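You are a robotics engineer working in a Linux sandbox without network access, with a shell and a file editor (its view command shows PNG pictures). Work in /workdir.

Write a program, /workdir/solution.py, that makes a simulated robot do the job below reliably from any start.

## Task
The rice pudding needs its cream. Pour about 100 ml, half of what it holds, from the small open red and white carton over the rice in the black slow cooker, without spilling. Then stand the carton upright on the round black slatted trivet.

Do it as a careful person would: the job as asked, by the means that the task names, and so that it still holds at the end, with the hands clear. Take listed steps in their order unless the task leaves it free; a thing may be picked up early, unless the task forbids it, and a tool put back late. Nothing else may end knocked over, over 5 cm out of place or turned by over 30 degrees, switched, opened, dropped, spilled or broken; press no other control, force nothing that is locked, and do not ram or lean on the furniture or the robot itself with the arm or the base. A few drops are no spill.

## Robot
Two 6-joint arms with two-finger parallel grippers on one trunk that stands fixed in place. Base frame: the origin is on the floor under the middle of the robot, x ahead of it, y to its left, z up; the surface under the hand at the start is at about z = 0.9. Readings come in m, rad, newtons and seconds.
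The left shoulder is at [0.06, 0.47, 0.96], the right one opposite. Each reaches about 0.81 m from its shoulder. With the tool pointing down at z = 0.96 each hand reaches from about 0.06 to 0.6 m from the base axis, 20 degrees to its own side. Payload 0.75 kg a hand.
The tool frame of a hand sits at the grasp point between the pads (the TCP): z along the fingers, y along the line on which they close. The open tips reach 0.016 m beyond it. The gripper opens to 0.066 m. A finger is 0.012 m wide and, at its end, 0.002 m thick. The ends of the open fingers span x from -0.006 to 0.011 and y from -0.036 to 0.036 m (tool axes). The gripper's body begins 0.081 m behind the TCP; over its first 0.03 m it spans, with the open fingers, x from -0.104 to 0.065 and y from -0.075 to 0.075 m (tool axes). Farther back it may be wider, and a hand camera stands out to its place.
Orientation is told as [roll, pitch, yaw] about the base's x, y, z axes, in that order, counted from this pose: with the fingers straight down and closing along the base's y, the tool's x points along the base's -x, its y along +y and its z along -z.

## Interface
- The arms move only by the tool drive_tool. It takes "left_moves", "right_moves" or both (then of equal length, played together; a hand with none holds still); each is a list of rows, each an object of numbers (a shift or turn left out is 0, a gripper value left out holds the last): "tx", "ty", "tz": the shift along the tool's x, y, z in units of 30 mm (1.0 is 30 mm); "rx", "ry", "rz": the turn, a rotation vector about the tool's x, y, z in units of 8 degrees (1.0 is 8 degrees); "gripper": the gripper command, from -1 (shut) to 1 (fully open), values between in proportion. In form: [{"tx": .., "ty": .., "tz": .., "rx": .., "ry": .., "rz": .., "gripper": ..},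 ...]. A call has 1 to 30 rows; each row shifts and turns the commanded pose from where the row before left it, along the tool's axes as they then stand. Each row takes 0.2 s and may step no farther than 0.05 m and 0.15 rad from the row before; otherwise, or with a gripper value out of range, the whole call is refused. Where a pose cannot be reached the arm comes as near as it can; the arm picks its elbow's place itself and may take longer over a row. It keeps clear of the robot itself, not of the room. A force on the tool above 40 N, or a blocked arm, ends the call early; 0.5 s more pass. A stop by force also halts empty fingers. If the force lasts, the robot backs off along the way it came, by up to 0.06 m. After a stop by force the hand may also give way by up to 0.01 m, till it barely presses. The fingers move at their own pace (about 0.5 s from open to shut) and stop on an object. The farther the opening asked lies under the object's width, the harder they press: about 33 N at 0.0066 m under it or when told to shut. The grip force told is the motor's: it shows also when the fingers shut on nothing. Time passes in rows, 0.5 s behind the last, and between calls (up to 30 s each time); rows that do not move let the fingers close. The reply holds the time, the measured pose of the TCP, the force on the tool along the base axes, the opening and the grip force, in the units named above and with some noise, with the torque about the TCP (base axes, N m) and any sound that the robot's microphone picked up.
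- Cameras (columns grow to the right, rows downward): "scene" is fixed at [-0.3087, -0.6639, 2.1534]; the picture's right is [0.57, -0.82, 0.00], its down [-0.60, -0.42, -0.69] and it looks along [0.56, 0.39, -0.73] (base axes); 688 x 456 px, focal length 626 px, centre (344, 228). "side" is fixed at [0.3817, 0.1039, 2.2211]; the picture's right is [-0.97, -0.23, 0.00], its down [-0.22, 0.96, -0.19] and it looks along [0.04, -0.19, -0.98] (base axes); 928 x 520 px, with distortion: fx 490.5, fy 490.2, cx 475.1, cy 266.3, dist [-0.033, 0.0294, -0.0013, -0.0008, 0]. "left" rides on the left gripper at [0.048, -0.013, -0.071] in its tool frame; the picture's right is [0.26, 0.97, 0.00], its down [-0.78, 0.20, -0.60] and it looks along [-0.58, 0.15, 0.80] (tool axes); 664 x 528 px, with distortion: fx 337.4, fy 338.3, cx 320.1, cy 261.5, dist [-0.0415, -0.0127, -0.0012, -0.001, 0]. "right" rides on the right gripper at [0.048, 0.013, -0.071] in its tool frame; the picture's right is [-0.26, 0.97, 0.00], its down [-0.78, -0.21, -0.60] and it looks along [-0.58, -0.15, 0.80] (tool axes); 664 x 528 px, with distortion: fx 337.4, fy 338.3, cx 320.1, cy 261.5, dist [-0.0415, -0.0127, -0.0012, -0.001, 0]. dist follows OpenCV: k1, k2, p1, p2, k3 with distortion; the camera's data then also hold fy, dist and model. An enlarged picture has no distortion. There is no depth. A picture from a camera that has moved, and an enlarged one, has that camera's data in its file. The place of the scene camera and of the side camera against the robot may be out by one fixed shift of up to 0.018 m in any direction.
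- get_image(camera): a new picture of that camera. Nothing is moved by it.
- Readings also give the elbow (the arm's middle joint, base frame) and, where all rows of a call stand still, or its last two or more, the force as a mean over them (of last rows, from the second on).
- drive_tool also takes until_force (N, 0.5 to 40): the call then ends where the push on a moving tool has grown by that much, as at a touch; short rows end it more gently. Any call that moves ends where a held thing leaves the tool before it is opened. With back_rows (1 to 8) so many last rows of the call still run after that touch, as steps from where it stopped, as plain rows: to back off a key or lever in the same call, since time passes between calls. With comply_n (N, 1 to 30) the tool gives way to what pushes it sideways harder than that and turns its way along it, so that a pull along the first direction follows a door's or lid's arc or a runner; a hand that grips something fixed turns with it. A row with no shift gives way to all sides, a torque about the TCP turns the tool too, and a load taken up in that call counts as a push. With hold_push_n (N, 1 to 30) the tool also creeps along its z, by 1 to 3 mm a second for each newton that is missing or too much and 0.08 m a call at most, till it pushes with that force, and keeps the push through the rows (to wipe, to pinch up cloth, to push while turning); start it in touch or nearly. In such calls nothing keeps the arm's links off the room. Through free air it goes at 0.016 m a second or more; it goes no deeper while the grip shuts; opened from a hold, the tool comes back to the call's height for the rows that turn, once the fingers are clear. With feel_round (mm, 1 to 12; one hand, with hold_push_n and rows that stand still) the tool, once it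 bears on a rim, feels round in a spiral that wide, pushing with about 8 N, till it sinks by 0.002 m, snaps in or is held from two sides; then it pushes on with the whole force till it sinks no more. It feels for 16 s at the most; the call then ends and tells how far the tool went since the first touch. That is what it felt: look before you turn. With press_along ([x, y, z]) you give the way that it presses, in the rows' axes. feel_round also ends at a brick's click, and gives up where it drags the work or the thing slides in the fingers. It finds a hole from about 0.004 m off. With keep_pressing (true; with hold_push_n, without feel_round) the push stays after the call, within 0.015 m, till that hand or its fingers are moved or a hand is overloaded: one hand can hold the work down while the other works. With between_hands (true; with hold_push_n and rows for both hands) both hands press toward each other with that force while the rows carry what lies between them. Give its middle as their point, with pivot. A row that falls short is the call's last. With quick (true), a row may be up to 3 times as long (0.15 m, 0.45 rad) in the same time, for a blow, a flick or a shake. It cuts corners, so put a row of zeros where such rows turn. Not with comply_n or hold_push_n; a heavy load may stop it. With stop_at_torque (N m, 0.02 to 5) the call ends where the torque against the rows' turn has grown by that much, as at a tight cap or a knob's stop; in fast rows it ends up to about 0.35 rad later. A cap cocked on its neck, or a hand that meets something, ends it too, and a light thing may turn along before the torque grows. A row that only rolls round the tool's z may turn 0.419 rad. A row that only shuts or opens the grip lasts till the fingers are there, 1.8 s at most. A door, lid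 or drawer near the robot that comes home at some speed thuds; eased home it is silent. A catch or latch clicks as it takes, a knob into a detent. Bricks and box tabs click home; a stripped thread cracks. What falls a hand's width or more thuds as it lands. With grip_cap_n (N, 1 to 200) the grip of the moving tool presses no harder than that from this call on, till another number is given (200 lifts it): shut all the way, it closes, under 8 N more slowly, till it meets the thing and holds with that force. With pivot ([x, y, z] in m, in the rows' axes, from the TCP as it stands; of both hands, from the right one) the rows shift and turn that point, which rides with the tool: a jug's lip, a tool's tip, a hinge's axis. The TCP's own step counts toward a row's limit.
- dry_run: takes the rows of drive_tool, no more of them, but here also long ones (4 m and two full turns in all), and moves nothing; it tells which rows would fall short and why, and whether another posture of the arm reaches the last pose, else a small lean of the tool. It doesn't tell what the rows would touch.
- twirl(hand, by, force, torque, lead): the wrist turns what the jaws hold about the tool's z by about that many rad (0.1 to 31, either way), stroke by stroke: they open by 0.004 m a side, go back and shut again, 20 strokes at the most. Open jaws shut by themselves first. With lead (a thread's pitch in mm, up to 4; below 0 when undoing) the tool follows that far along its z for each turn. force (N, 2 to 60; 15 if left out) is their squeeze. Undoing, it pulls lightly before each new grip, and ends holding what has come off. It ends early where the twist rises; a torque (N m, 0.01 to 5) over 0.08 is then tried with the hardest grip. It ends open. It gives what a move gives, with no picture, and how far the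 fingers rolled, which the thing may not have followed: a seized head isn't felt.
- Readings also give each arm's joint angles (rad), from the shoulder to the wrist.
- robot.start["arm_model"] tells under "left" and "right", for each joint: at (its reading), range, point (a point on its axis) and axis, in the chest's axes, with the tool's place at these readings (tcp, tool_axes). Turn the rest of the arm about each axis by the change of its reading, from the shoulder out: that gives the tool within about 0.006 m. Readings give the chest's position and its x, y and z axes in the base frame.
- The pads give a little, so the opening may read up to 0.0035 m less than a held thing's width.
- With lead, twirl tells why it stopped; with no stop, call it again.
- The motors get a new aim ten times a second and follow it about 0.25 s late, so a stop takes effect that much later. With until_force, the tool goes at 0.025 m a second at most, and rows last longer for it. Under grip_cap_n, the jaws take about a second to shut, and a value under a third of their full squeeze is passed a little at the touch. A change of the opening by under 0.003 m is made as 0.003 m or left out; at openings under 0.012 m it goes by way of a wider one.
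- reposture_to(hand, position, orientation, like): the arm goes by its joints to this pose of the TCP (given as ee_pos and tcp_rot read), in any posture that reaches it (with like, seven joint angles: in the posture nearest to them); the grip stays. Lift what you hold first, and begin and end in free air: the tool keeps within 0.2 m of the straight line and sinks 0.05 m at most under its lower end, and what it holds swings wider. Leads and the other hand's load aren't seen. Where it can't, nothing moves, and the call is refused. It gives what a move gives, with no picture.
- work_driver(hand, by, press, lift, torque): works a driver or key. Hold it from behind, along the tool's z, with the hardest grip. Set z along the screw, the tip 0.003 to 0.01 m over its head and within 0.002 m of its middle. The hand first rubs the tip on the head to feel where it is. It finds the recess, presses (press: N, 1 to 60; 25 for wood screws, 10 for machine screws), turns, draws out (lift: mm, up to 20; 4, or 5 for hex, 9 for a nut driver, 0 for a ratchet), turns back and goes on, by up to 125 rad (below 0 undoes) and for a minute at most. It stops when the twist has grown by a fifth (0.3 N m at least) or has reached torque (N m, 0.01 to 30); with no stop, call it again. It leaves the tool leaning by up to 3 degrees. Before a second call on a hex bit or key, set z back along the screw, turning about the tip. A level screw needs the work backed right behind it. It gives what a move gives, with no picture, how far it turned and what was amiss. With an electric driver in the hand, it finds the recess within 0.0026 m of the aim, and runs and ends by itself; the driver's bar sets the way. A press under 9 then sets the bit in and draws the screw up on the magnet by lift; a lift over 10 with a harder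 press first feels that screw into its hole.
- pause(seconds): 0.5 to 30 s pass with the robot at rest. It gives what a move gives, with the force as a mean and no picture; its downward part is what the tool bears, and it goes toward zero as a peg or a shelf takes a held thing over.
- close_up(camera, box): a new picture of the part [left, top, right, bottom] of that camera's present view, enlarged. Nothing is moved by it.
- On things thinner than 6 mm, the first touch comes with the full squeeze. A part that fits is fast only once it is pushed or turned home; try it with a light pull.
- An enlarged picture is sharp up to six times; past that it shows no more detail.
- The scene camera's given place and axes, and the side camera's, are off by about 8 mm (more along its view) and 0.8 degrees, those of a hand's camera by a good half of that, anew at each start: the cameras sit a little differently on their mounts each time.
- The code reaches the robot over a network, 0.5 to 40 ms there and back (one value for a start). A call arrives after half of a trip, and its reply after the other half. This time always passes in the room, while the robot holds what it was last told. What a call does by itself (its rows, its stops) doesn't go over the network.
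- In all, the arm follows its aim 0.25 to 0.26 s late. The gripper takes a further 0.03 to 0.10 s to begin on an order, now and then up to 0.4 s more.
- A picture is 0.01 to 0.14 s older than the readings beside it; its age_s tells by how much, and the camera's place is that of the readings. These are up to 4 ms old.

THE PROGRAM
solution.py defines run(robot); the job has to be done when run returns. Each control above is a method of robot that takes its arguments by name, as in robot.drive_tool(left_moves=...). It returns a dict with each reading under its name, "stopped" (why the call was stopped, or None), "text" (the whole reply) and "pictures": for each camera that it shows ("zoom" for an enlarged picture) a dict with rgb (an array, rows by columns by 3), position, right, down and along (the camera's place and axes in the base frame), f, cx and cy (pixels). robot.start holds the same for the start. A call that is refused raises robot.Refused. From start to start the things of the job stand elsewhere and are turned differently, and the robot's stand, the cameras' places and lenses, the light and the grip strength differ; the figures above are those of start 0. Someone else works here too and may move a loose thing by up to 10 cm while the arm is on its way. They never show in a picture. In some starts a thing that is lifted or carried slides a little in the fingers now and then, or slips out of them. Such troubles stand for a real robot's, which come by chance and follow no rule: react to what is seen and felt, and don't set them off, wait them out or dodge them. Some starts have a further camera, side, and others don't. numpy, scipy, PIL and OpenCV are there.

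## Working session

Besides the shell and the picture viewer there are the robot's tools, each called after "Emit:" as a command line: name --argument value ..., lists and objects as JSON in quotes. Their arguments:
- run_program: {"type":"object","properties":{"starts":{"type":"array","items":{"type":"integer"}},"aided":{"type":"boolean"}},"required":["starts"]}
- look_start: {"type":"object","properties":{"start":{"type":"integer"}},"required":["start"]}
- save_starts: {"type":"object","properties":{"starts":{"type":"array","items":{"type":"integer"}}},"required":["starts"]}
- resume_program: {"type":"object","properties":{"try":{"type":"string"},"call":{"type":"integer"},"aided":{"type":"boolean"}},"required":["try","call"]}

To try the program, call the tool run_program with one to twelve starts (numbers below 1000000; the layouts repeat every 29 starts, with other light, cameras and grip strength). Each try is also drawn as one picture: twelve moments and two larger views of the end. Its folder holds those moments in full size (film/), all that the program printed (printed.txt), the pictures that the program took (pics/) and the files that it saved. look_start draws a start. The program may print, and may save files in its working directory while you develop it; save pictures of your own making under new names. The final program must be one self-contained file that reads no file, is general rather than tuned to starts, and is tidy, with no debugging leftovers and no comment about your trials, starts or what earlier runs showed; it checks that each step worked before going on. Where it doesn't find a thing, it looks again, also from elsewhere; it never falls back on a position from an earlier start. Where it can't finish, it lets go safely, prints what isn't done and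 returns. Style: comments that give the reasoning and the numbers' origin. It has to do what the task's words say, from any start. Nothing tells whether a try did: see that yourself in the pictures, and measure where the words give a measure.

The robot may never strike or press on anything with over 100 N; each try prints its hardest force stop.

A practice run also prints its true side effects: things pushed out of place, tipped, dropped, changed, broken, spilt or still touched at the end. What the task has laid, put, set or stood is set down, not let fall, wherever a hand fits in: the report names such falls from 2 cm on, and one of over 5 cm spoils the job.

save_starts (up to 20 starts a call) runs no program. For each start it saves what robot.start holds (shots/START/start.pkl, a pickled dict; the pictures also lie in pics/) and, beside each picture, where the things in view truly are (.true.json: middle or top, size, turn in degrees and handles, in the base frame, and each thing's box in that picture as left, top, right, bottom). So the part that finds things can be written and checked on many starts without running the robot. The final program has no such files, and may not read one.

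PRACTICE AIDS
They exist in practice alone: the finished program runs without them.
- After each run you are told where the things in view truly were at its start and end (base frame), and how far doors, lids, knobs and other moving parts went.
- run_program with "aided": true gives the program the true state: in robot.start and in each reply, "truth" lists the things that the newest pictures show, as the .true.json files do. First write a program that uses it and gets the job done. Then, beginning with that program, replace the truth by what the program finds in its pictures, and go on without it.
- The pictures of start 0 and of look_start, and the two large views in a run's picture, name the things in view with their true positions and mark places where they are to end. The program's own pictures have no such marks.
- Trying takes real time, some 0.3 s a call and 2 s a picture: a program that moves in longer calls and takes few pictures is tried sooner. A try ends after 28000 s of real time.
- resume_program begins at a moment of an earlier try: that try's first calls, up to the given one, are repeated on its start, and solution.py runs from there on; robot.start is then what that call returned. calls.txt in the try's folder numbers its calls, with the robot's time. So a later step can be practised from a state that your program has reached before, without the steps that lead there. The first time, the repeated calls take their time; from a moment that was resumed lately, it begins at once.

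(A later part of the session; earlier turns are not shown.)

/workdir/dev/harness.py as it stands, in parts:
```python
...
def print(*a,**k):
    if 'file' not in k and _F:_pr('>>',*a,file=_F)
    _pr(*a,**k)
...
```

Emit:
run_program --starts '[8001,8002,8003,8004,8005,8006,8007,8008,8009,8010,8011,8012]'

```text
start 8001: the program ran to its end; ended at 181 s after 134 calls; force stops 0; side effects: none; picture: runs/058_start8001/film.png
truly, at the start (base frame, m): heavy cream carton middle [0.39, -0.1, 0.966], turned -90.0 degrees; stoneware crock middle [0.75, -0.4, 1.008], turned -90.0 degrees; trivet middle [0.395, 0.228, 0.909], turned -86.0 degrees; lid middle [0.33, -0.3, 0.905], turned -90.0 degrees; measuring cup middle [0.62, 0.49, 0.926], turned -15.0 degrees; slow cooker dial middle [0.603, -0.4, 0.943], turned to 0.0 degrees (shut 0.0, open 180.0); stoneware jug middle [0.62, -0.606, 0.993], turned 94.0 degrees; cinnamon sugar jar middle [0.594, -0.28, 0.981], turned -90.0 degrees; sponge middle [0.6, 0.66, 0.916]; top drawer middle [0.495, 0.425, 0.778], slid to 0.0 (shut 0.0, open 0.465); wooden spoon middle [0.702, -0.34, 1.042], turned -5.0 degrees; spoon middle [0.61, 0.37, 0.909], turned 10.0 degrees
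truly, at the end (base frame, m): heavy cream carton middle [0.409, 0.225, 0.984], turned -91.0 degrees; stoneware crock middle [0.75, -0.4, 1.008], turned -90.0 degrees; trivet middle [0.395, 0.228, 0.909], turned -86.0 degrees; mesh strainer middle [0.57, 0.009, 1.018], turned -38.0 degrees; salt shaker middle [0.566, -0.144, 0.935], turned -90.0 degrees; mixing bowl middle [0.611, -0.024, 0.974], turned -90.0 degrees; cinnamon sugar jar middle [0.594, -0.28, 0.981], turned -90.0 degrees; lid middle [0.33, -0.3, 0.905], turned -90.0 degrees; wooden spoon middle [0.703, -0.34, 1.042], turned -5.0 degrees; cork stopper middle [0.747, -0.111, 0.974], turned -60.0 degrees; slow cooker dial middle [0.603, -0.4, 0.943], turned to 0.0 degrees (shut 0.0, open 180.0)
truly, parts that move: slow cooker dial turns from 0 (shut) to 180 (open) degrees: 0 at the start, 0 to 0 on the way, 0 at the end; top drawer slides from 0 (shut) to 465 (open) mm: 0 at the start, 0 to 0 on the way, 0 at the end; clear jar wire bail turns from 0 (shut) to 104 (open) degrees: 104 at the start, 104 to 104 on the way, 104 at the end
Done.

start 8002: the program ran to its end; ended at 178 s after 134 calls; force stops 0; side effects: none; picture: runs/058_start8002/film.png
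truly, at the start (base frame, m): heavy cream carton middle [0.39, -0.05, 0.966], turned -90.0 degrees; stoneware crock middle [0.75, -0.35, 1.008], turned -90.0 degrees; trivet middle [0.356, 0.143, 0.909], turned 61.0 degrees; lid middle [0.33, -0.25, 0.905], turned -90.0 degrees; stoneware jug middle [0.62, -0.556, 0.993], turned 94.0 degrees; measuring cup middle [0.62, 0.54, 0.926], turned -15.0 degrees; slow cooker dial middle [0.603, -0.35, 0.943], turned to 0.0 degrees (shut 0.0, open 180.0); spoon middle [0.61, 0.42, 0.909], turned 10.0 degrees; cinnamon sugar jar middle [0.594, -0.23, 0.981], turned -90.0 degrees; top drawer middle [0.495, 0.475, 0.778], slid to 0.0 (shut 0.0, open 0.465)
truly, at the end (base frame, m): heavy cream carton middle [0.358, 0.141, 0.984], turned -89.0 degrees; stoneware crock middle [0.75, -0.35, 1.008], turned -90.0 degrees; trivet middle [0.356, 0.143, 0.909], turned 61.0 degrees; lid middle [0.33, -0.25, 0.905], turned -90.0 degrees; cinnamon sugar jar middle [0.594, -0.23, 0.981], turned -90.0 degrees; salt shaker middle [0.566, -0.094, 0.935], turned -90.0 degrees; wooden spoon middle [0.703, -0.29, 1.042], turned -5.0 degrees; mesh strainer middle [0.57, 0.059, 1.018], turned -38.0 degrees; slow cooker dial middle [0.603, -0.35, 0.943], turned to 0.0 degrees (shut 0.0, open 180.0); mixing bowl middle [0.611, 0.026, 0.974], turned -90.0 degrees
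truly, parts that move: slow cooker dial turns from 0 (shut) to 180 (open) degrees: 0 at the start, 0 to 0 on the way, 0 at the end; top drawer slides from 0 (shut) to 465 (open) mm: 0 at the start, 0 to 0 on the way, 0 at the end; clear jar wire bail turns from 0 (shut) to 104 (open) degrees: 104 at the start, 104 to 104 on the way, 104 at the end
Done.

start 8003: the program ran to its end; ended at 182 s after 136 calls; force stops 0; side effects: none; picture: runs/058_start8003/film.png
truly, at the start (base frame, m): heavy cream carton middle [0.39, -0.1, 0.966], turned -90.0 degrees; stoneware crock middle [0.75, -0.4, 1.008], turned -90.0 degrees; trivet middle [0.371, 0.19, 0.909], turned -172.0 degrees; lid middle [0.33, -0.3, 0.905], turned -90.0 degrees; measuring cup middle [0.62, 0.49, 0.926], turned -15.0 degrees; slow cooker dial middle [0.603, -0.4, 0.943], turned to 0.0 degrees (shut 0.0, open 180.0); stoneware jug middle [0.62, -0.606, 0.993], turned 94.0 degrees; cinnamon sugar jar middle [0.594, -0.28, 0.981], turned -90.0 degrees; sponge middle [0.6, 0.66, 0.916]; top drawer middle [0.495, 0.425, 0.778], slid to 0.0 (shut 0.0, open 0.465); wooden spoon middle [0.702, -0.34, 1.042], turned -5.0 degrees; spoon middle [0.61, 0.37, 0.909], turned 10.0 degrees
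truly, at the end (base frame, m): heavy cream carton middle [0.379, 0.2, 0.984], turned -91.0 degrees; stoneware crock middle [0.75, -0.4, 1.008], turned -90.0 degrees; trivet middle [0.371, 0.19, 0.909], turned -173.0 degrees; mesh strainer middle [0.57, 0.009, 1.018], turned -38.0 degrees; salt shaker middle [0.566, -0.144, 0.935], turned -90.0 degrees; mixing bowl middle [0.611, -0.024, 0.974], turned -90.0 degrees; cinnamon sugar jar middle [0.594, -0.28, 0.981], turned -90.0 degrees; lid middle [0.33, -0.3, 0.905], turned -90.0 degrees; wooden spoon middle [0.703, -0.34, 1.042], turned -5.0 degrees; cork stopper middle [0.747, -0.111, 0.974], turned -60.0 degrees; slow cooker dial middle [0.603, -0.4, 0.943], turned to 0.0 degrees (shut 0.0, open 180.0)
truly, parts that move: slow cooker dial turns from 0 (shut) to 180 (open) degrees: 0 at the start, 0 to 0 on the way, 0 at the end; top drawer slides from 0 (shut) to 465 (open) mm: 0 at the start, 0 to 0 on the way, 0 at the end; clear jar wire bail turns from 0 (shut) to 104 (open) degrees: 104 at the start, 104 to 104 on the way, 104 at the end
Done.

start 8004: the program ran to its end; ended at 187 s after 137 calls; force stops 0; side effects: none; picture: runs/058_start8004/film.png
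truly, at the start (base frame, m): heavy cream carton middle [0.39, -0.05, 0.966], turned -90.0 degrees; stoneware crock middle [0.75, -0.35, 1.008], turned -90.0 degrees; trivet middle [0.356, 0.221, 0.909], turned 5.0 degrees; lid middle [0.33, -0.25, 0.905], turned -90.0 degrees; stoneware jug middle [0.62, -0.556, 0.993], turned 94.0 degrees; measuring cup middle [0.62, 0.54, 0.926], turned -15.0 degrees; slow cooker dial middle [0.603, -0.35, 0.943], turned to 0.0 degrees (shut 0.0, open 180.0); cinnamon sugar jar middle [0.594, -0.23, 0.981], turned -90.0 degrees; spoon middle [0.61, 0.42, 0.909], turned 10.0 degrees; top drawer middle [0.495, 0.475, 0.778], slid to 0.0 (shut 0.0, open 0.465)
truly, at the end (base frame, m): heavy cream carton middle [0.358, 0.218, 0.984], turned -91.0 degrees; stoneware crock middle [0.75, -0.35, 1.008], turned -90.0 degrees; trivet middle [0.356, 0.221, 0.909], turned 5.0 degrees; mesh strainer middle [0.57, 0.059, 1.018], turned -38.0 degrees; cinnamon sugar jar middle [0.594, -0.23, 0.981], turned -90.0 degrees; salt shaker middle [0.566, -0.094, 0.935], turned -90.0 degrees; lid middle [0.33, -0.25, 0.905], turned -90.0 degrees; mixing bowl middle [0.611, 0.026, 0.974], turned -90.0 degrees; wooden spoon middle [0.703, -0.29, 1.042], turned -5.0 degrees; slow cooker dial middle [0.603, -0.35, 0.943], turned to 0.0 degrees (shut 0.0, open 180.0); cork stopper middle [0.747, -0.061, 0.974], turned -60.0 degrees
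truly, parts that move: slow cooker dial turns from 0 (shut) to 180 (open) degrees: 0 at the start, 0 to 0 on the way, 0 at the end; top drawer slides from 0 (shut) to 465 (open) mm: 0 at the start, 0 to 0 on the way, 0 at the end; clear jar wire bail turns from 0 (shut) to 104 (open) degrees: 104 at the start, 104 to 104 on the way, 104 at the end
Done.

start 8005: the program ran to its end; ended at 182 s after 138 calls; force stops 0; side effects: none; picture: runs/058_start8005/film.png
truly, at the start (base frame, m): heavy cream carton middle [0.39, 0.0, 0.966], turned -90.0 degrees; stoneware crock middle [0.75, -0.3, 1.008], turned -90.0 degrees; trivet middle [0.357, 0.274, 0.909], turned -115.0 degrees; stoneware jug middle [0.62, -0.506, 0.993], turned 94.0 degrees; lid middle [0.33, -0.2, 0.905], turned -90.0 degrees; measuring cup middle [0.62, 0.59, 0.926], turned -15.0 degrees; slow cooker dial middle [0.603, -0.3, 0.943], turned to 0.0 degrees (shut 0.0, open 180.0); spoon middle [0.61, 0.47, 0.909], turned 10.0 degrees; top drawer middle [0.495, 0.525, 0.778], slid to 0.0 (shut 0.0, open 0.465)
truly, at the end (base frame, m): heavy cream carton middle [0.355, 0.268, 0.984], turned -91.0 degrees; stoneware crock middle [0.75, -0.3, 1.008], turned -90.0 degrees; trivet middle [0.357, 0.274, 0.909], turned -115.0 degrees; cinnamon sugar jar middle [0.594, -0.18, 0.981], turned -90.0 degrees; lid middle [0.33, -0.2, 0.905], turned -90.0 degrees; salt shaker middle [0.566, -0.044, 0.935], turned -90.0 degrees; wooden spoon middle [0.703, -0.24, 1.042], turned -5.0 degrees; mesh strainer middle [0.57, 0.109, 1.018], turned -38.0 degrees; slow cooker dial middle [0.603, -0.3, 0.943], turned to 0.0 degrees (shut 0.0, open 180.0); mixing bowl middle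 [0.611, 0.076, 0.974], turned -90.0 degrees; cork stopper middle [0.747, -0.011, 0.974], turned -60.0 degrees
truly, parts that move: slow cooker dial turns from 0 (shut) to 180 (open) degrees: 0 at the start, 0 to 0 on the way, 0 at the end; top drawer slides from 0 (shut) to 465 (open) mm: 0 at the start, 0 to 0 on the way, 0 at the end; clear jar wire bail turns from 0 (shut) to 104 (open) degrees: 104 at the start, 104 to 104 on the way, 104 at the end
Done.

start 8006: the program ran to its end; ended at 177 s after 132 calls; force stops 0; side effects: none; picture: runs/058_start8006/film.png
truly, at the start (base frame, m): heavy cream carton middle [0.39, -0.15, 0.966], turned -90.0 degrees; stoneware crock middle [0.75, -0.45, 1.008], turned -90.0 degrees; trivet middle [0.353, 0.181, 0.909], turned 74.0 degrees; lid middle [0.33, -0.35, 0.905], turned -90.0 degrees; slow cooker dial middle [0.603, -0.45, 0.943], turned to 0.0 degrees (shut 0.0, open 180.0); measuring cup middle [0.62, 0.44, 0.926], turned -15.0 degrees; cinnamon sugar jar middle [0.594, -0.33, 0.981], turned -90.0 degrees; stoneware jug middle [0.62, -0.656, 0.993], turned 94.0 degrees; sponge middle [0.6, 0.61, 0.916]; wooden spoon middle [0.702, -0.39, 1.042], turned -5.0 degrees; top drawer middle [0.495, 0.375, 0.778], slid to 0.0 (shut 0.0, open 0.465); spoon middle [0.61, 0.32, 0.909], turned 10.0 degrees; salt shaker middle [0.566, -0.194, 0.935], turned -90.0 degrees
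truly, at the end (base frame, m): heavy cream carton middle [0.366, 0.175, 0.984], turned -91.0 degrees; stoneware crock middle [0.75, -0.45, 1.008], turned -90.0 degrees; trivet middle [0.353, 0.181, 0.909], turned 74.0 degrees; mesh strainer middle [0.57, -0.041, 1.018], turned -38.0 degrees; mixing bowl middle [0.611, -0.074, 0.974], turned -90.0 degrees; salt shaker middle [0.566, -0.194, 0.935], turned -90.0 degrees; cinnamon sugar jar middle [0.594, -0.33, 0.981], turned -90.0 degrees; lid middle [0.33, -0.35, 0.905], turned -90.0 degrees; cork stopper middle [0.747, -0.161, 0.974], turned -60.0 degrees; wooden spoon middle [0.703, -0.39, 1.042], turned -5.0 degrees
truly, parts that move: slow cooker dial turns from 0 (shut) to 180 (open) degrees: 0 at the start, 0 to 0 on the way, 0 at the end; top drawer slides from 0 (shut) to 465 (open) mm: 0 at the start, 0 to 0 on the way, 0 at the end; clear jar wire bail turns from 0 (shut) to 104 (open) degrees: 104 at the start, 104 to 104 on the way, 104 at the end; second drawer slides from 0 (shut) to 465 (open) mm: 0 at the start, 0 to 0 on the way, 0 at the end
Done.

start 8007: the program ran to its end; ended at 412 s after 292 calls; force stops 0; side effects: none; picture: runs/058_start8007/film.png
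truly, at the start (base frame, m): heavy cream carton middle [0.39, -0.05, 0.966], turned -90.0 degrees; stoneware crock middle [0.75, -0.35, 1.008], turned -90.0 degrees; trivet middle [0.363, 0.175, 0.909], turned 0.0 degrees; lid middle [0.33, -0.25, 0.905], turned -90.0 degrees; stoneware jug middle [0.62, -0.556, 0.993], turned 94.0 degrees; measuring cup middle [0.62, 0.54, 0.926], turned -15.0 degrees; slow cooker dial middle [0.603, -0.35, 0.943], turned to 0.0 degrees (shut 0.0, open 180.0); spoon middle [0.61, 0.42, 0.909], turned 10.0 degrees; top drawer middle [0.495, 0.475, 0.778], slid to 0.0 (shut 0.0, open 0.465); cinnamon sugar jar middle [0.594, -0.23, 0.981], turned -90.0 degrees
truly, at the end (base frame, m): heavy cream carton middle [0.357, 0.171, 0.984], turned -89.0 degrees; stoneware crock middle [0.75, -0.35, 1.008], turned -90.0 degrees; trivet middle [0.363, 0.175, 0.909], turned 0.0 degrees; cinnamon sugar jar middle [0.594, -0.23, 0.981], turned -90.0 degrees; mesh strainer middle [0.57, 0.059, 1.018], turned -38.0 degrees; salt shaker middle [0.566, -0.094, 0.935], turned -90.0 degrees; wooden spoon middle [0.703, -0.29, 1.042], turned -5.0 degrees; lid middle [0.33, -0.25, 0.905], turned -90.0 degrees; mixing bowl middle [0.611, 0.026, 0.974], turned -90.0 degrees; slow cooker dial middle [0.603, -0.35, 0.943], turned to 0.0 degrees (shut 0.0, open 180.0); cork stopper middle [0.747, -0.061, 0.974], turned -60.0 degrees; spice jar middle [0.747, -0.061, 0.937], turned -60.0 degrees
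truly, parts that move: slow cooker dial turns from 0 (shut) to 180 (open) degrees: 0 at the start, 0 to 0 on the way, 0 at the end; top drawer slides from 0 (shut) to 465 (open) mm: 0 at the start, 0 to 0 on the way, 0 at the end; clear jar wire bail turns from 0 (shut) to 104 (open) degrees: 104 at the start, 104 to 104 on the way, 104 at the end
While pouring the cream: the right arm stopped: stopped in row 3 (right hand): the held thing left the tool; the commanded pose is now the measured one.
While clearing the hands: the carton is not in the right hand.
While pouring the cream: the carton has slid in the right hand.
While pouring the cream: the right arm stopped: stopped in row 3 (right hand): the held thing left the tool; the commanded pose is now the measured one.
While clearing the hands: the carton is not in the right hand.
While pouring the cream: the carton has slid in the right hand.
While pouring the cream: the carton has slid in the right hand.
While standing the carton on the trivet: the carton has slid in the left hand.
Done.

start 8008: the program ran to its end; ended at 182 s after 134 calls; force stops 0; side effects: none; picture: runs/058_start8008/film.png
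truly, at the start (base frame, m): heavy cream carton middle [0.39, -0.05, 0.966], turned -90.0 degrees; stoneware crock middle [0.75, -0.35, 1.008], turned -90.0 degrees; trivet middle [0.382, 0.287, 0.909], turned -18.0 degrees; lid middle [0.33, -0.25, 0.905], turned -90.0 degrees; stoneware jug middle [0.62, -0.556, 0.993], turned 94.0 degrees; measuring cup middle [0.62, 0.54, 0.926], turned -15.0 degrees; slow cooker dial middle [0.603, -0.35, 0.943], turned to 0.0 degrees (shut 0.0, open 180.0); spoon middle [0.61, 0.42, 0.909], turned 10.0 degrees; cinnamon sugar jar middle [0.594, -0.23, 0.981], turned -90.0 degrees; top drawer middle [0.495, 0.475, 0.778], slid to 0.0 (shut 0.0, open 0.465)
truly, at the end (base frame, m): heavy cream carton middle [0.394, 0.28, 0.984], turned -90.0 degrees; stoneware crock middle [0.75, -0.35, 1.008], turned -90.0 degrees; trivet middle [0.382, 0.287, 0.909], turned -18.0 degrees; mesh strainer middle [0.57, 0.059, 1.018], turned -38.0 degrees; salt shaker middle [0.566, -0.094, 0.935], turned -90.0 degrees; cinnamon sugar jar middle [0.594, -0.23, 0.981], turned -90.0 degrees; lid middle [0.33, -0.25, 0.905], turned -90.0 degrees; mixing bowl middle [0.611, 0.026, 0.974], turned -90.0 degrees; wooden spoon middle [0.703, -0.29, 1.042], turned -5.0 degrees; slow cooker dial middle [0.603, -0.35, 0.943], turned to 0.0 degrees (shut 0.0, open 180.0); cork stopper middle [0.747, -0.061, 0.974], turned -60.0 degrees
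truly, parts that move: slow cooker dial turns from 0 (shut) to 180 (open) degrees: 0 at the start, 0 to 0 on the way, 0 at the end; top drawer slides from 0 (shut) to 465 (open) mm: 0 at the start, 0 to 0 on the way, 0 at the end; clear jar wire bail turns from 0 (shut) to 104 (open) degrees: 104 at the start, 104 to 104 on the way, 104 at the end; second drawer slides from 0 (shut) to 465 (open) mm: 0 at the start, 0 to 0 on the way, 0 at the end
Done.

start 8009: the program ran to its end; ended at 177 s after 134 calls; force stops 0; side effects: none; picture: runs/058_start8009/film.png
truly, at the start (base frame, m): heavy cream carton middle [0.39, -0.05, 0.966], turned -90.0 degrees; stoneware crock middle [0.75, -0.35, 1.008], turned -90.0 degrees; trivet middle [0.352, 0.137, 0.909], turned -164.0 degrees; lid middle [0.33, -0.25, 0.905], turned -90.0 degrees; stoneware jug middle [0.62, -0.556, 0.993], turned 94.0 degrees; measuring cup middle [0.62, 0.54, 0.926], turned -15.0 degrees; slow cooker dial middle [0.603, -0.35, 0.943], turned to 0.0 degrees (shut 0.0, open 180.0); spoon middle [0.61, 0.42, 0.909], turned 10.0 degrees; cinnamon sugar jar middle [0.594, -0.23, 0.981], turned -90.0 degrees; top drawer middle [0.495, 0.475, 0.778], slid to 0.0 (shut 0.0, open 0.465)
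truly, at the end (base frame, m): heavy cream carton middle [0.357, 0.129, 0.984], turned -90.0 degrees; stoneware crock middle [0.75, -0.35, 1.008], turned -90.0 degrees; trivet middle [0.352, 0.137, 0.909], turned -164.0 degrees; cinnamon sugar jar middle [0.594, -0.23, 0.981], turned -90.0 degrees; lid middle [0.33, -0.25, 0.905], turned -90.0 degrees; salt shaker middle [0.566, -0.094, 0.935], turned -90.0 degrees; mesh strainer middle [0.57, 0.059, 1.018], turned -38.0 degrees; wooden spoon middle [0.703, -0.29, 1.042], turned -5.0 degrees; mixing bowl middle [0.611, 0.026, 0.974], turned -90.0 degrees; slow cooker dial middle [0.603, -0.35, 0.943], turned to 0.0 degrees (shut 0.0, open 180.0); cork stopper middle [0.747, -0.061, 0.974], turned -60.0 degrees
truly, parts that move: slow cooker dial turns from 0 (shut) to 180 (open) degrees: 0 at the start, 0 to 0 on the way, 0 at the end; top drawer slides from 0 (shut) to 465 (open) mm: 0 at the start, 0 to 0 on the way, 0 at the end; clear jar wire bail turns from 0 (shut) to 104 (open) degrees: 104 at the start, 104 to 104 on the way, 104 at the end; gingerbread paper tag turns from 0 (shut) to 110 (open) degrees: -0 at the start, -0 to -0 on the way, -0 at the end
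Done.

start 8010: the program ran to its end; ended at 178 s after 134 calls; force stops 0; side effects: none; picture: runs/058_start8010/film.png
truly, at the start (base frame, m): heavy cream carton middle [0.39, -0.1, 0.966], turned -90.0 degrees; stoneware crock middle [0.75, -0.4, 1.008], turned -90.0 degrees; trivet middle [0.334, 0.098, 0.909], turned 170.0 degrees; lid middle [0.33, -0.3, 0.905], turned -90.0 degrees; measuring cup middle [0.62, 0.49, 0.926], turned -15.0 degrees; slow cooker dial middle [0.603, -0.4, 0.943], turned to 0.0 degrees (shut 0.0, open 180.0); stoneware jug middle [0.62, -0.606, 0.993], turned 94.0 degrees; cinnamon sugar jar middle [0.594, -0.28, 0.981], turned -90.0 degrees; top drawer middle [0.495, 0.425, 0.778], slid to 0.0 (shut 0.0, open 0.465); sponge middle [0.6, 0.66, 0.916]; spoon middle [0.61, 0.37, 0.909], turned 10.0 degrees; wooden spoon middle [0.702, -0.34, 1.042], turned -5.0 degrees
truly, at the end (base frame, m): heavy cream carton middle [0.345, 0.096, 0.984], turned -89.0 degrees; stoneware crock middle [0.75, -0.4, 1.008], turned -90.0 degrees; trivet middle [0.334, 0.098, 0.909], turned 170.0 degrees; cinnamon sugar jar middle [0.594, -0.28, 0.981], turned -90.0 degrees; lid middle [0.33, -0.3, 0.905], turned -90.0 degrees; salt shaker middle [0.566, -0.144, 0.935], turned -90.0 degrees; mesh strainer middle [0.57, 0.009, 1.018], turned -38.0 degrees; wooden spoon middle [0.703, -0.34, 1.042], turned -5.0 degrees; mixing bowl middle [0.611, -0.024, 0.974], turned -90.0 degrees; slow cooker dial middle [0.603, -0.4, 0.943], turned to 0.0 degrees (shut 0.0, open 180.0); cork stopper middle [0.747, -0.111, 0.974], turned -60.0 degrees
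truly, parts that move: slow cooker dial turns from 0 (shut) to 180 (open) degrees: 0 at the start, 0 to 0 on the way, 0 at the end; top drawer slides from 0 (shut) to 465 (open) mm: 0 at the start, 0 to 0 on the way, 0 at the end; clear jar wire bail turns from 0 (shut) to 104 (open) degrees: 104 at the start, 104 to 104 on the way, 104 at the end; gingerbread paper tag turns from 0 (shut) to 110 (open) degrees: -0 at the start, -0 to -0 on the way, -0 at the end
Done.

start 8011: the program ran to its end; ended at 236 s after 170 calls; force stops 0; side effects: none; picture: runs/058_start8011/film.png
truly, at the start (base frame, m): heavy cream carton middle [0.39, -0.1, 0.966], turned -90.0 degrees; stoneware crock middle [0.75, -0.4, 1.008], turned -90.0 degrees; trivet middle [0.331, 0.192, 0.909], turned 84.0 degrees; lid middle [0.33, -0.3, 0.905], turned -90.0 degrees; measuring cup middle [0.62, 0.49, 0.926], turned -15.0 degrees; slow cooker dial middle [0.603, -0.4, 0.943], turned to 0.0 degrees (shut 0.0, open 180.0); stoneware jug middle [0.62, -0.606, 0.993], turned 94.0 degrees; cinnamon sugar jar middle [0.594, -0.28, 0.981], turned -90.0 degrees; sponge middle [0.6, 0.66, 0.916]; top drawer middle [0.495, 0.425, 0.778], slid to 0.0 (shut 0.0, open 0.465); spoon middle [0.61, 0.37, 0.909], turned 10.0 degrees; wooden spoon middle [0.702, -0.34, 1.042], turned -5.0 degrees
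truly, at the end (base frame, m): heavy cream carton middle [0.34, 0.188, 0.984], turned -91.0 degrees; stoneware crock middle [0.75, -0.4, 1.008], turned -90.0 degrees; trivet middle [0.331, 0.192, 0.909], turned 84.0 degrees; mesh strainer middle [0.57, 0.009, 1.018], turned -38.0 degrees; salt shaker middle [0.566, -0.144, 0.935], turned -90.0 degrees; mixing bowl middle [0.611, -0.024, 0.974], turned -90.0 degrees; cinnamon sugar jar middle [0.594, -0.28, 0.981], turned -90.0 degrees; lid middle [0.33, -0.3, 0.905], turned -90.0 degrees; wooden spoon middle [0.703, -0.34, 1.042], turned -5.0 degrees; cork stopper middle [0.747, -0.111, 0.974], turned -60.0 degrees; slow cooker dial middle [0.603, -0.4, 0.943], turned to 0.0 degrees (shut 0.0, open 180.0)
truly, parts that move: slow cooker dial turns from 0 (shut) to 180 (open) degrees: 0 at the start, 0 to 0 on the way, 0 at the end; top drawer slides from 0 (shut) to 465 (open) mm: 0 at the start, 0 to 0 on the way, 0 at the end; clear jar wire bail turns from 0 (shut) to 104 (open) degrees: 104 at the start, 104 to 104 on the way, 104 at the end
While pouring the cream: the carton has slid in the right hand.
Done.

start 8012: the program ran to its end; ended at 181 s after 134 calls; force stops 0; side effects: none; picture: runs/058_start8012/film.png
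truly, at the start (base frame, m): heavy cream carton middle [0.39, -0.05, 0.966], turned -90.0 degrees; stoneware crock middle [0.75, -0.35, 1.008], turned -90.0 degrees; trivet middle [0.353, 0.205, 0.909], turned -81.0 degrees; lid middle [0.33, -0.25, 0.905], turned -90.0 degrees; stoneware jug middle [0.62, -0.556, 0.993], turned 94.0 degrees; measuring cup middle [0.62, 0.54, 0.926], turned -15.0 degrees; slow cooker dial middle [0.603, -0.35, 0.943], turned to 0.0 degrees (shut 0.0, open 180.0); cinnamon sugar jar middle [0.594, -0.23, 0.981], turned -90.0 degrees; spoon middle [0.61, 0.42, 0.909], turned 10.0 degrees; top drawer middle [0.495, 0.475, 0.778], slid to 0.0 (shut 0.0, open 0.465)
truly, at the end (base frame, m): heavy cream carton middle [0.357, 0.2, 0.984], turned -90.0 degrees; stoneware crock middle [0.75, -0.35, 1.008], turned -90.0 degrees; trivet middle [0.353, 0.205, 0.909], turned -81.0 degrees; mesh strainer middle [0.57, 0.059, 1.018], turned -38.0 degrees; cinnamon sugar jar middle [0.594, -0.23, 0.981], turned -90.0 degrees; salt shaker middle [0.566, -0.094, 0.935], turned -90.0 degrees; lid middle [0.33, -0.25, 0.905], turned -90.0 degrees; mixing bowl middle [0.611, 0.026, 0.974], turned -90.0 degrees; wooden spoon middle [0.703, -0.29, 1.042], turned -5.0 degrees; slow cooker dial middle [0.603, -0.35, 0.943], turned to 0.0 degrees (shut 0.0, open 180.0); cork stopper middle [0.747, -0.061, 0.974], turned -60.0 degrees
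truly, parts that move: slow cooker dial turns from 0 (shut) to 180 (open) degrees: 0 at the start, 0 to 0 on the way, 0 at the end; top drawer slides from 0 (shut) to 465 (open) mm: 0 at the start, 0 to 0 on the way, 0 at the end; clear jar wire bail turns from 0 (shut) to 104 (open) degrees: 104 at the start, 104 to 104 on the way, 104 at the end
Done.
```

```bash
cd /workdir; cat > dev/chk58.py <<'E'
import glob, sys, numpy as np, cv2
rows=[]
for d in sorted(glob.glob('/workdir/runs/058_start*')):
    calls=[l.split() for l in open(d+'/calls.txt') if l[0].isdigit()]; kinds=[c[3] for c in calls]
    ps=[i for i,k in enumerate(kinds) if k=='pause']; p=ps[0]; i=p-1
    while kinds[i]=='get_image' and kinds[i-1]=='drive_tool' and float(calls[i][1])-float(calls[i-2][1])<2.6: i-=2
    pics=sorted(f for f in glob.glob(d+'/pics/*.png') if not f.split('/')[-1].startswith('000'))
    n=lambda c: sum(k=='get_image' for k in kinds[:c+1])-1
    print(d[-4:],'pauses at calls',[calls[j][0] for j in ps],'steps',(p-1-i)//2)
    ims=[cv2.resize(cv2.imread(pics[k]),(250,199)) for k in (n(p-1)-3,n(ps[-1]+1))]+[cv2.resize(cv2.imread(pics[-1]),(250,199))]
    r=np.hstack(ims); cv2.putText(r,d[-4:],(3,18),0,.6,(0,255,0),2); rows.append(r)
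cv2.imwrite('/workdir/dev/m_058.png',np.hstack([np.vstack(rows[:6]),np.vstack(rows[6:])]))
E
python dev/chk58.py
```

```text
8001 pauses at calls ['73', '76', '79'] steps 22
8002 pauses at calls ['73', '76', '79'] steps 22
8003 pauses at calls ['75', '78', '81'] steps 23
8004 pauses at calls ['73', '76', '79'] steps 22
8005 pauses at calls ['77', '80', '83'] steps 24
8006 pauses at calls ['71', '74', '77'] steps 21
8007 pauses at calls ['207', '210', '213'] steps 23
8008 pauses at calls ['73', '76', '79'] steps 22
8009 pauses at calls ['73', '76', '79'] steps 22
8010 pauses at calls ['73', '76', '79'] steps 22
8011 pauses at calls ['109', '112', '115'] steps 22
8012 pauses at calls ['73', '76', '79'] steps 22
```

View /workdir/dev/m_058.png

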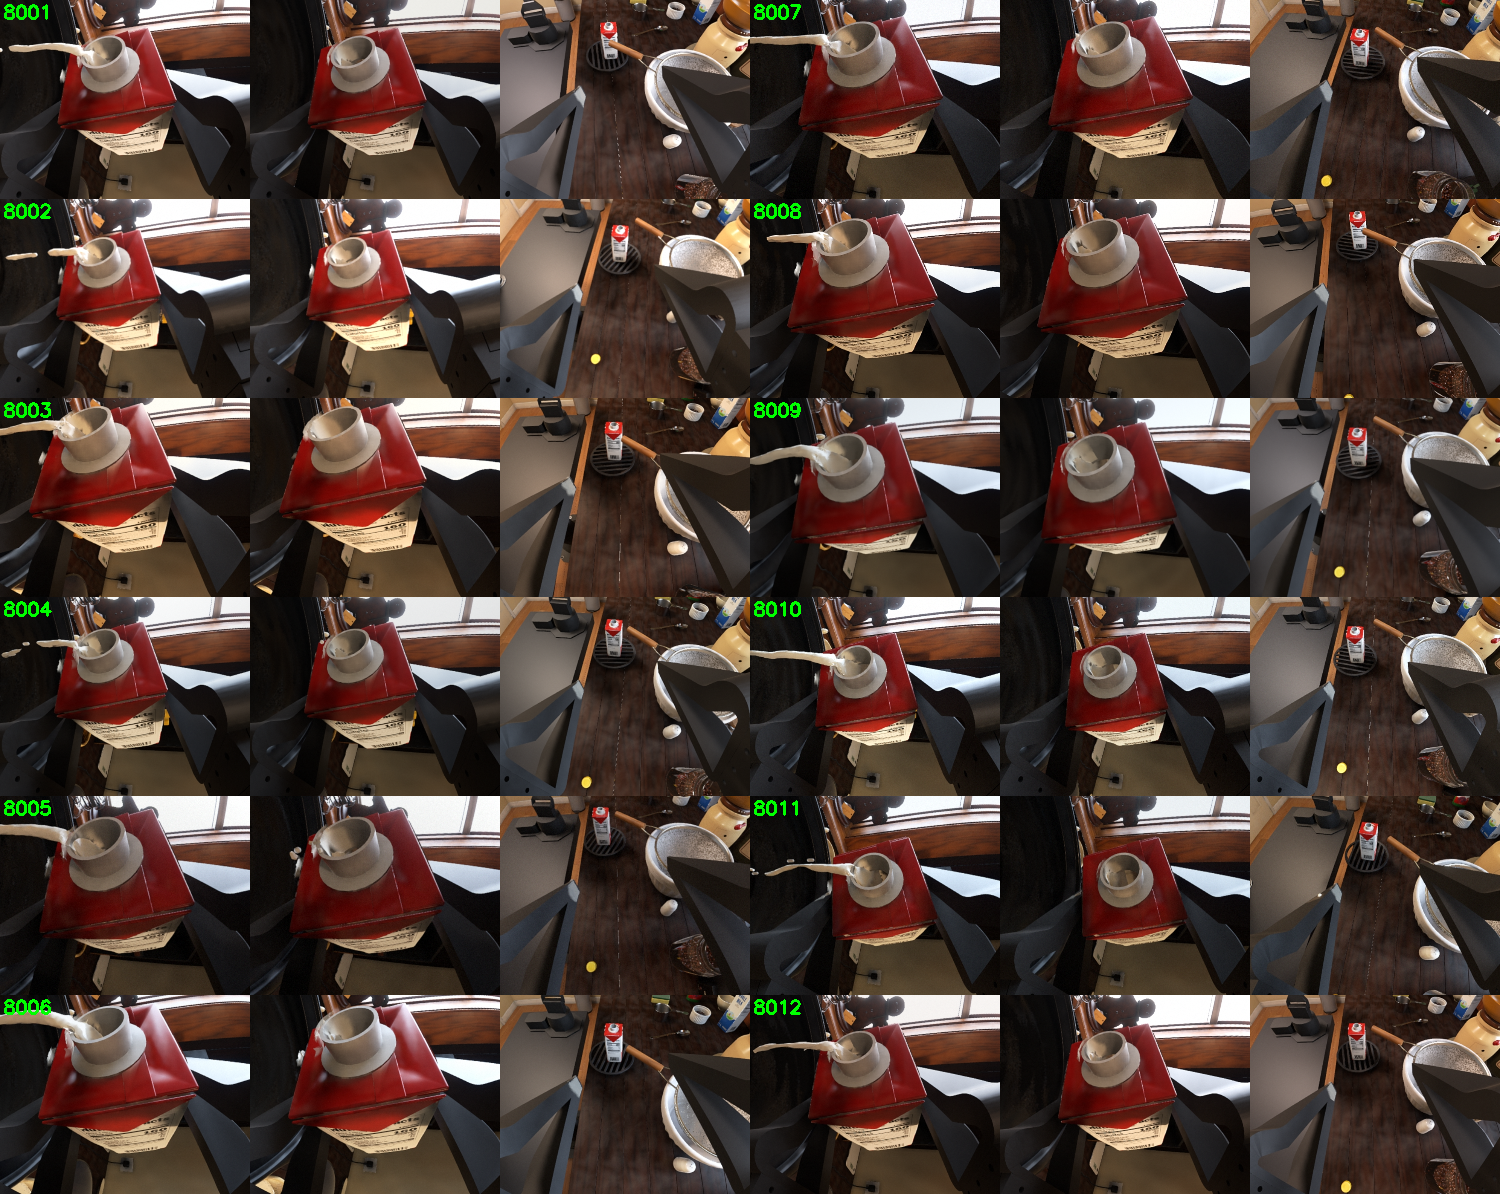

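View /workdir/runs/058_start8007/film.png

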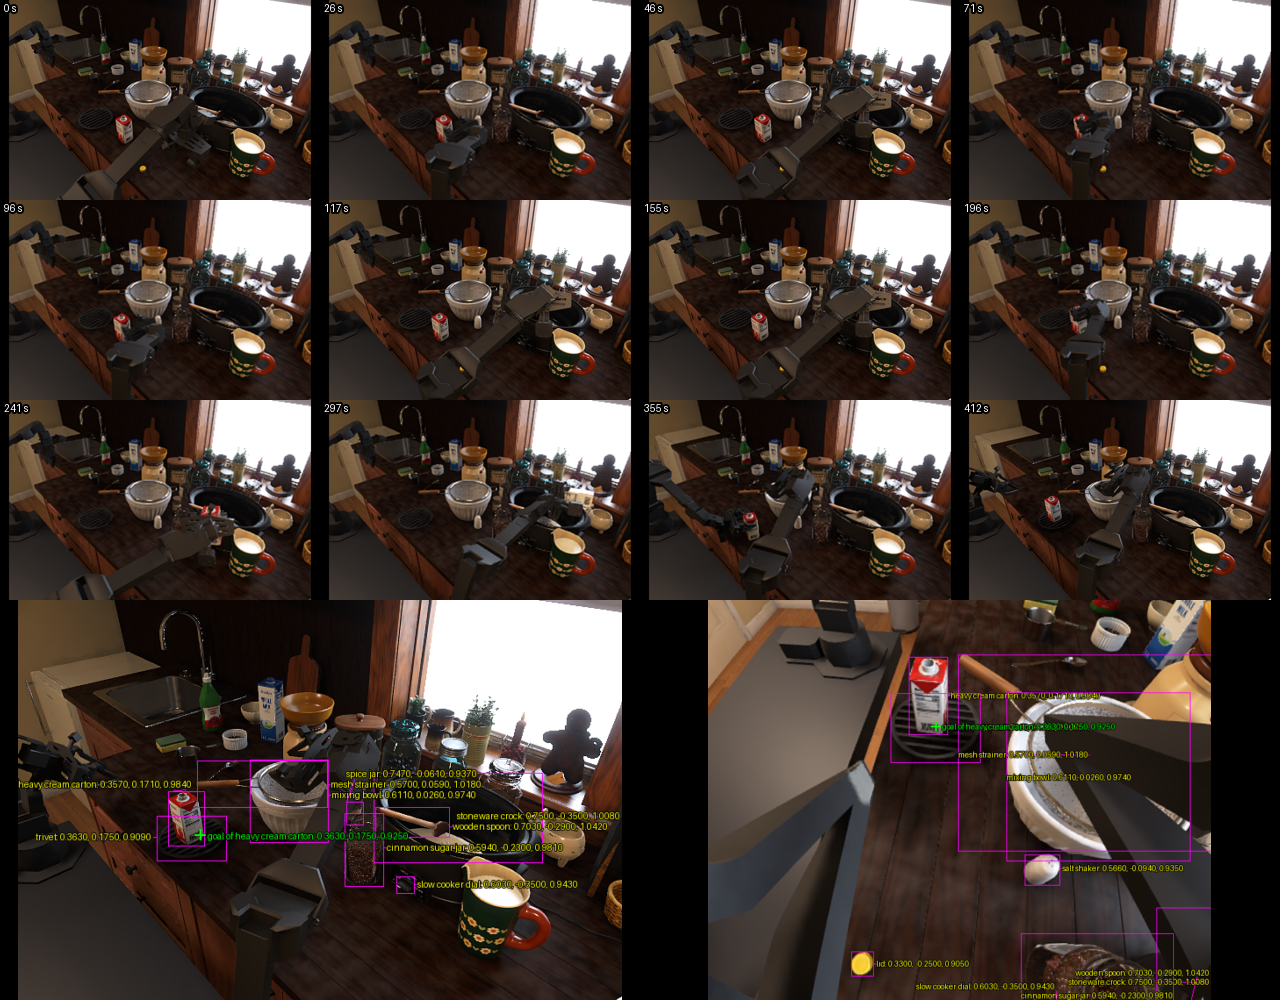

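```bash
cd /workdir && cmp solution.py dev/final_v9.py && cmp solution.py runs/058_start8001/solution.py && echo "solution.py is the validated file"; grep -n -i "open(\|pickle\|truth\|aided\|debug\|start [0-9]\|trial\|TODO" solution.py; grep -n "print(" solution.py; wc -l solution.py; f=$(ls runs/058_start8011/pics/*.png | tail -1); python -c "
import cv2; im=cv2.imread('$f'); cv2.imwrite('dev/m_8011.png', cv2.resize(im[180:360,100:330],None,fx=3,fy=3,interpolation=cv2.INTER_CUBIC))"
```

```text
solution.py is the validated file
1056:        print(f"While {doing}: {trouble}.")
1072:                return print("Done.")
1076:    print("Not done: " + " and ".join(name for _, name in steps) + ".")
1076 solution.py
```

View /workdir/dev/m_8011.png

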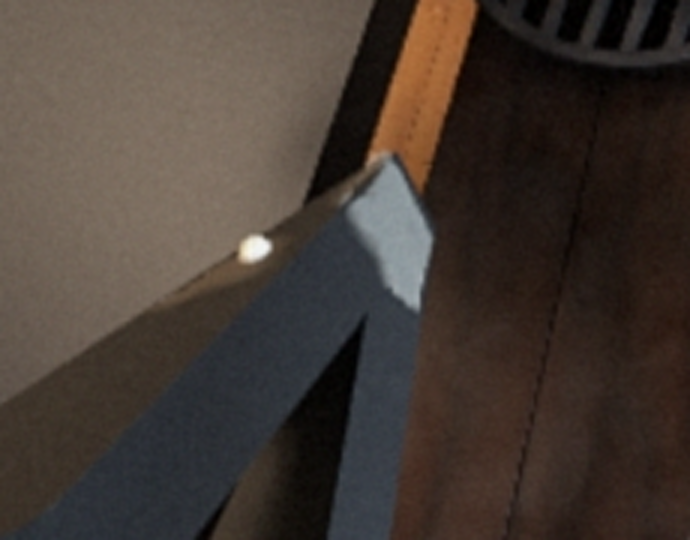

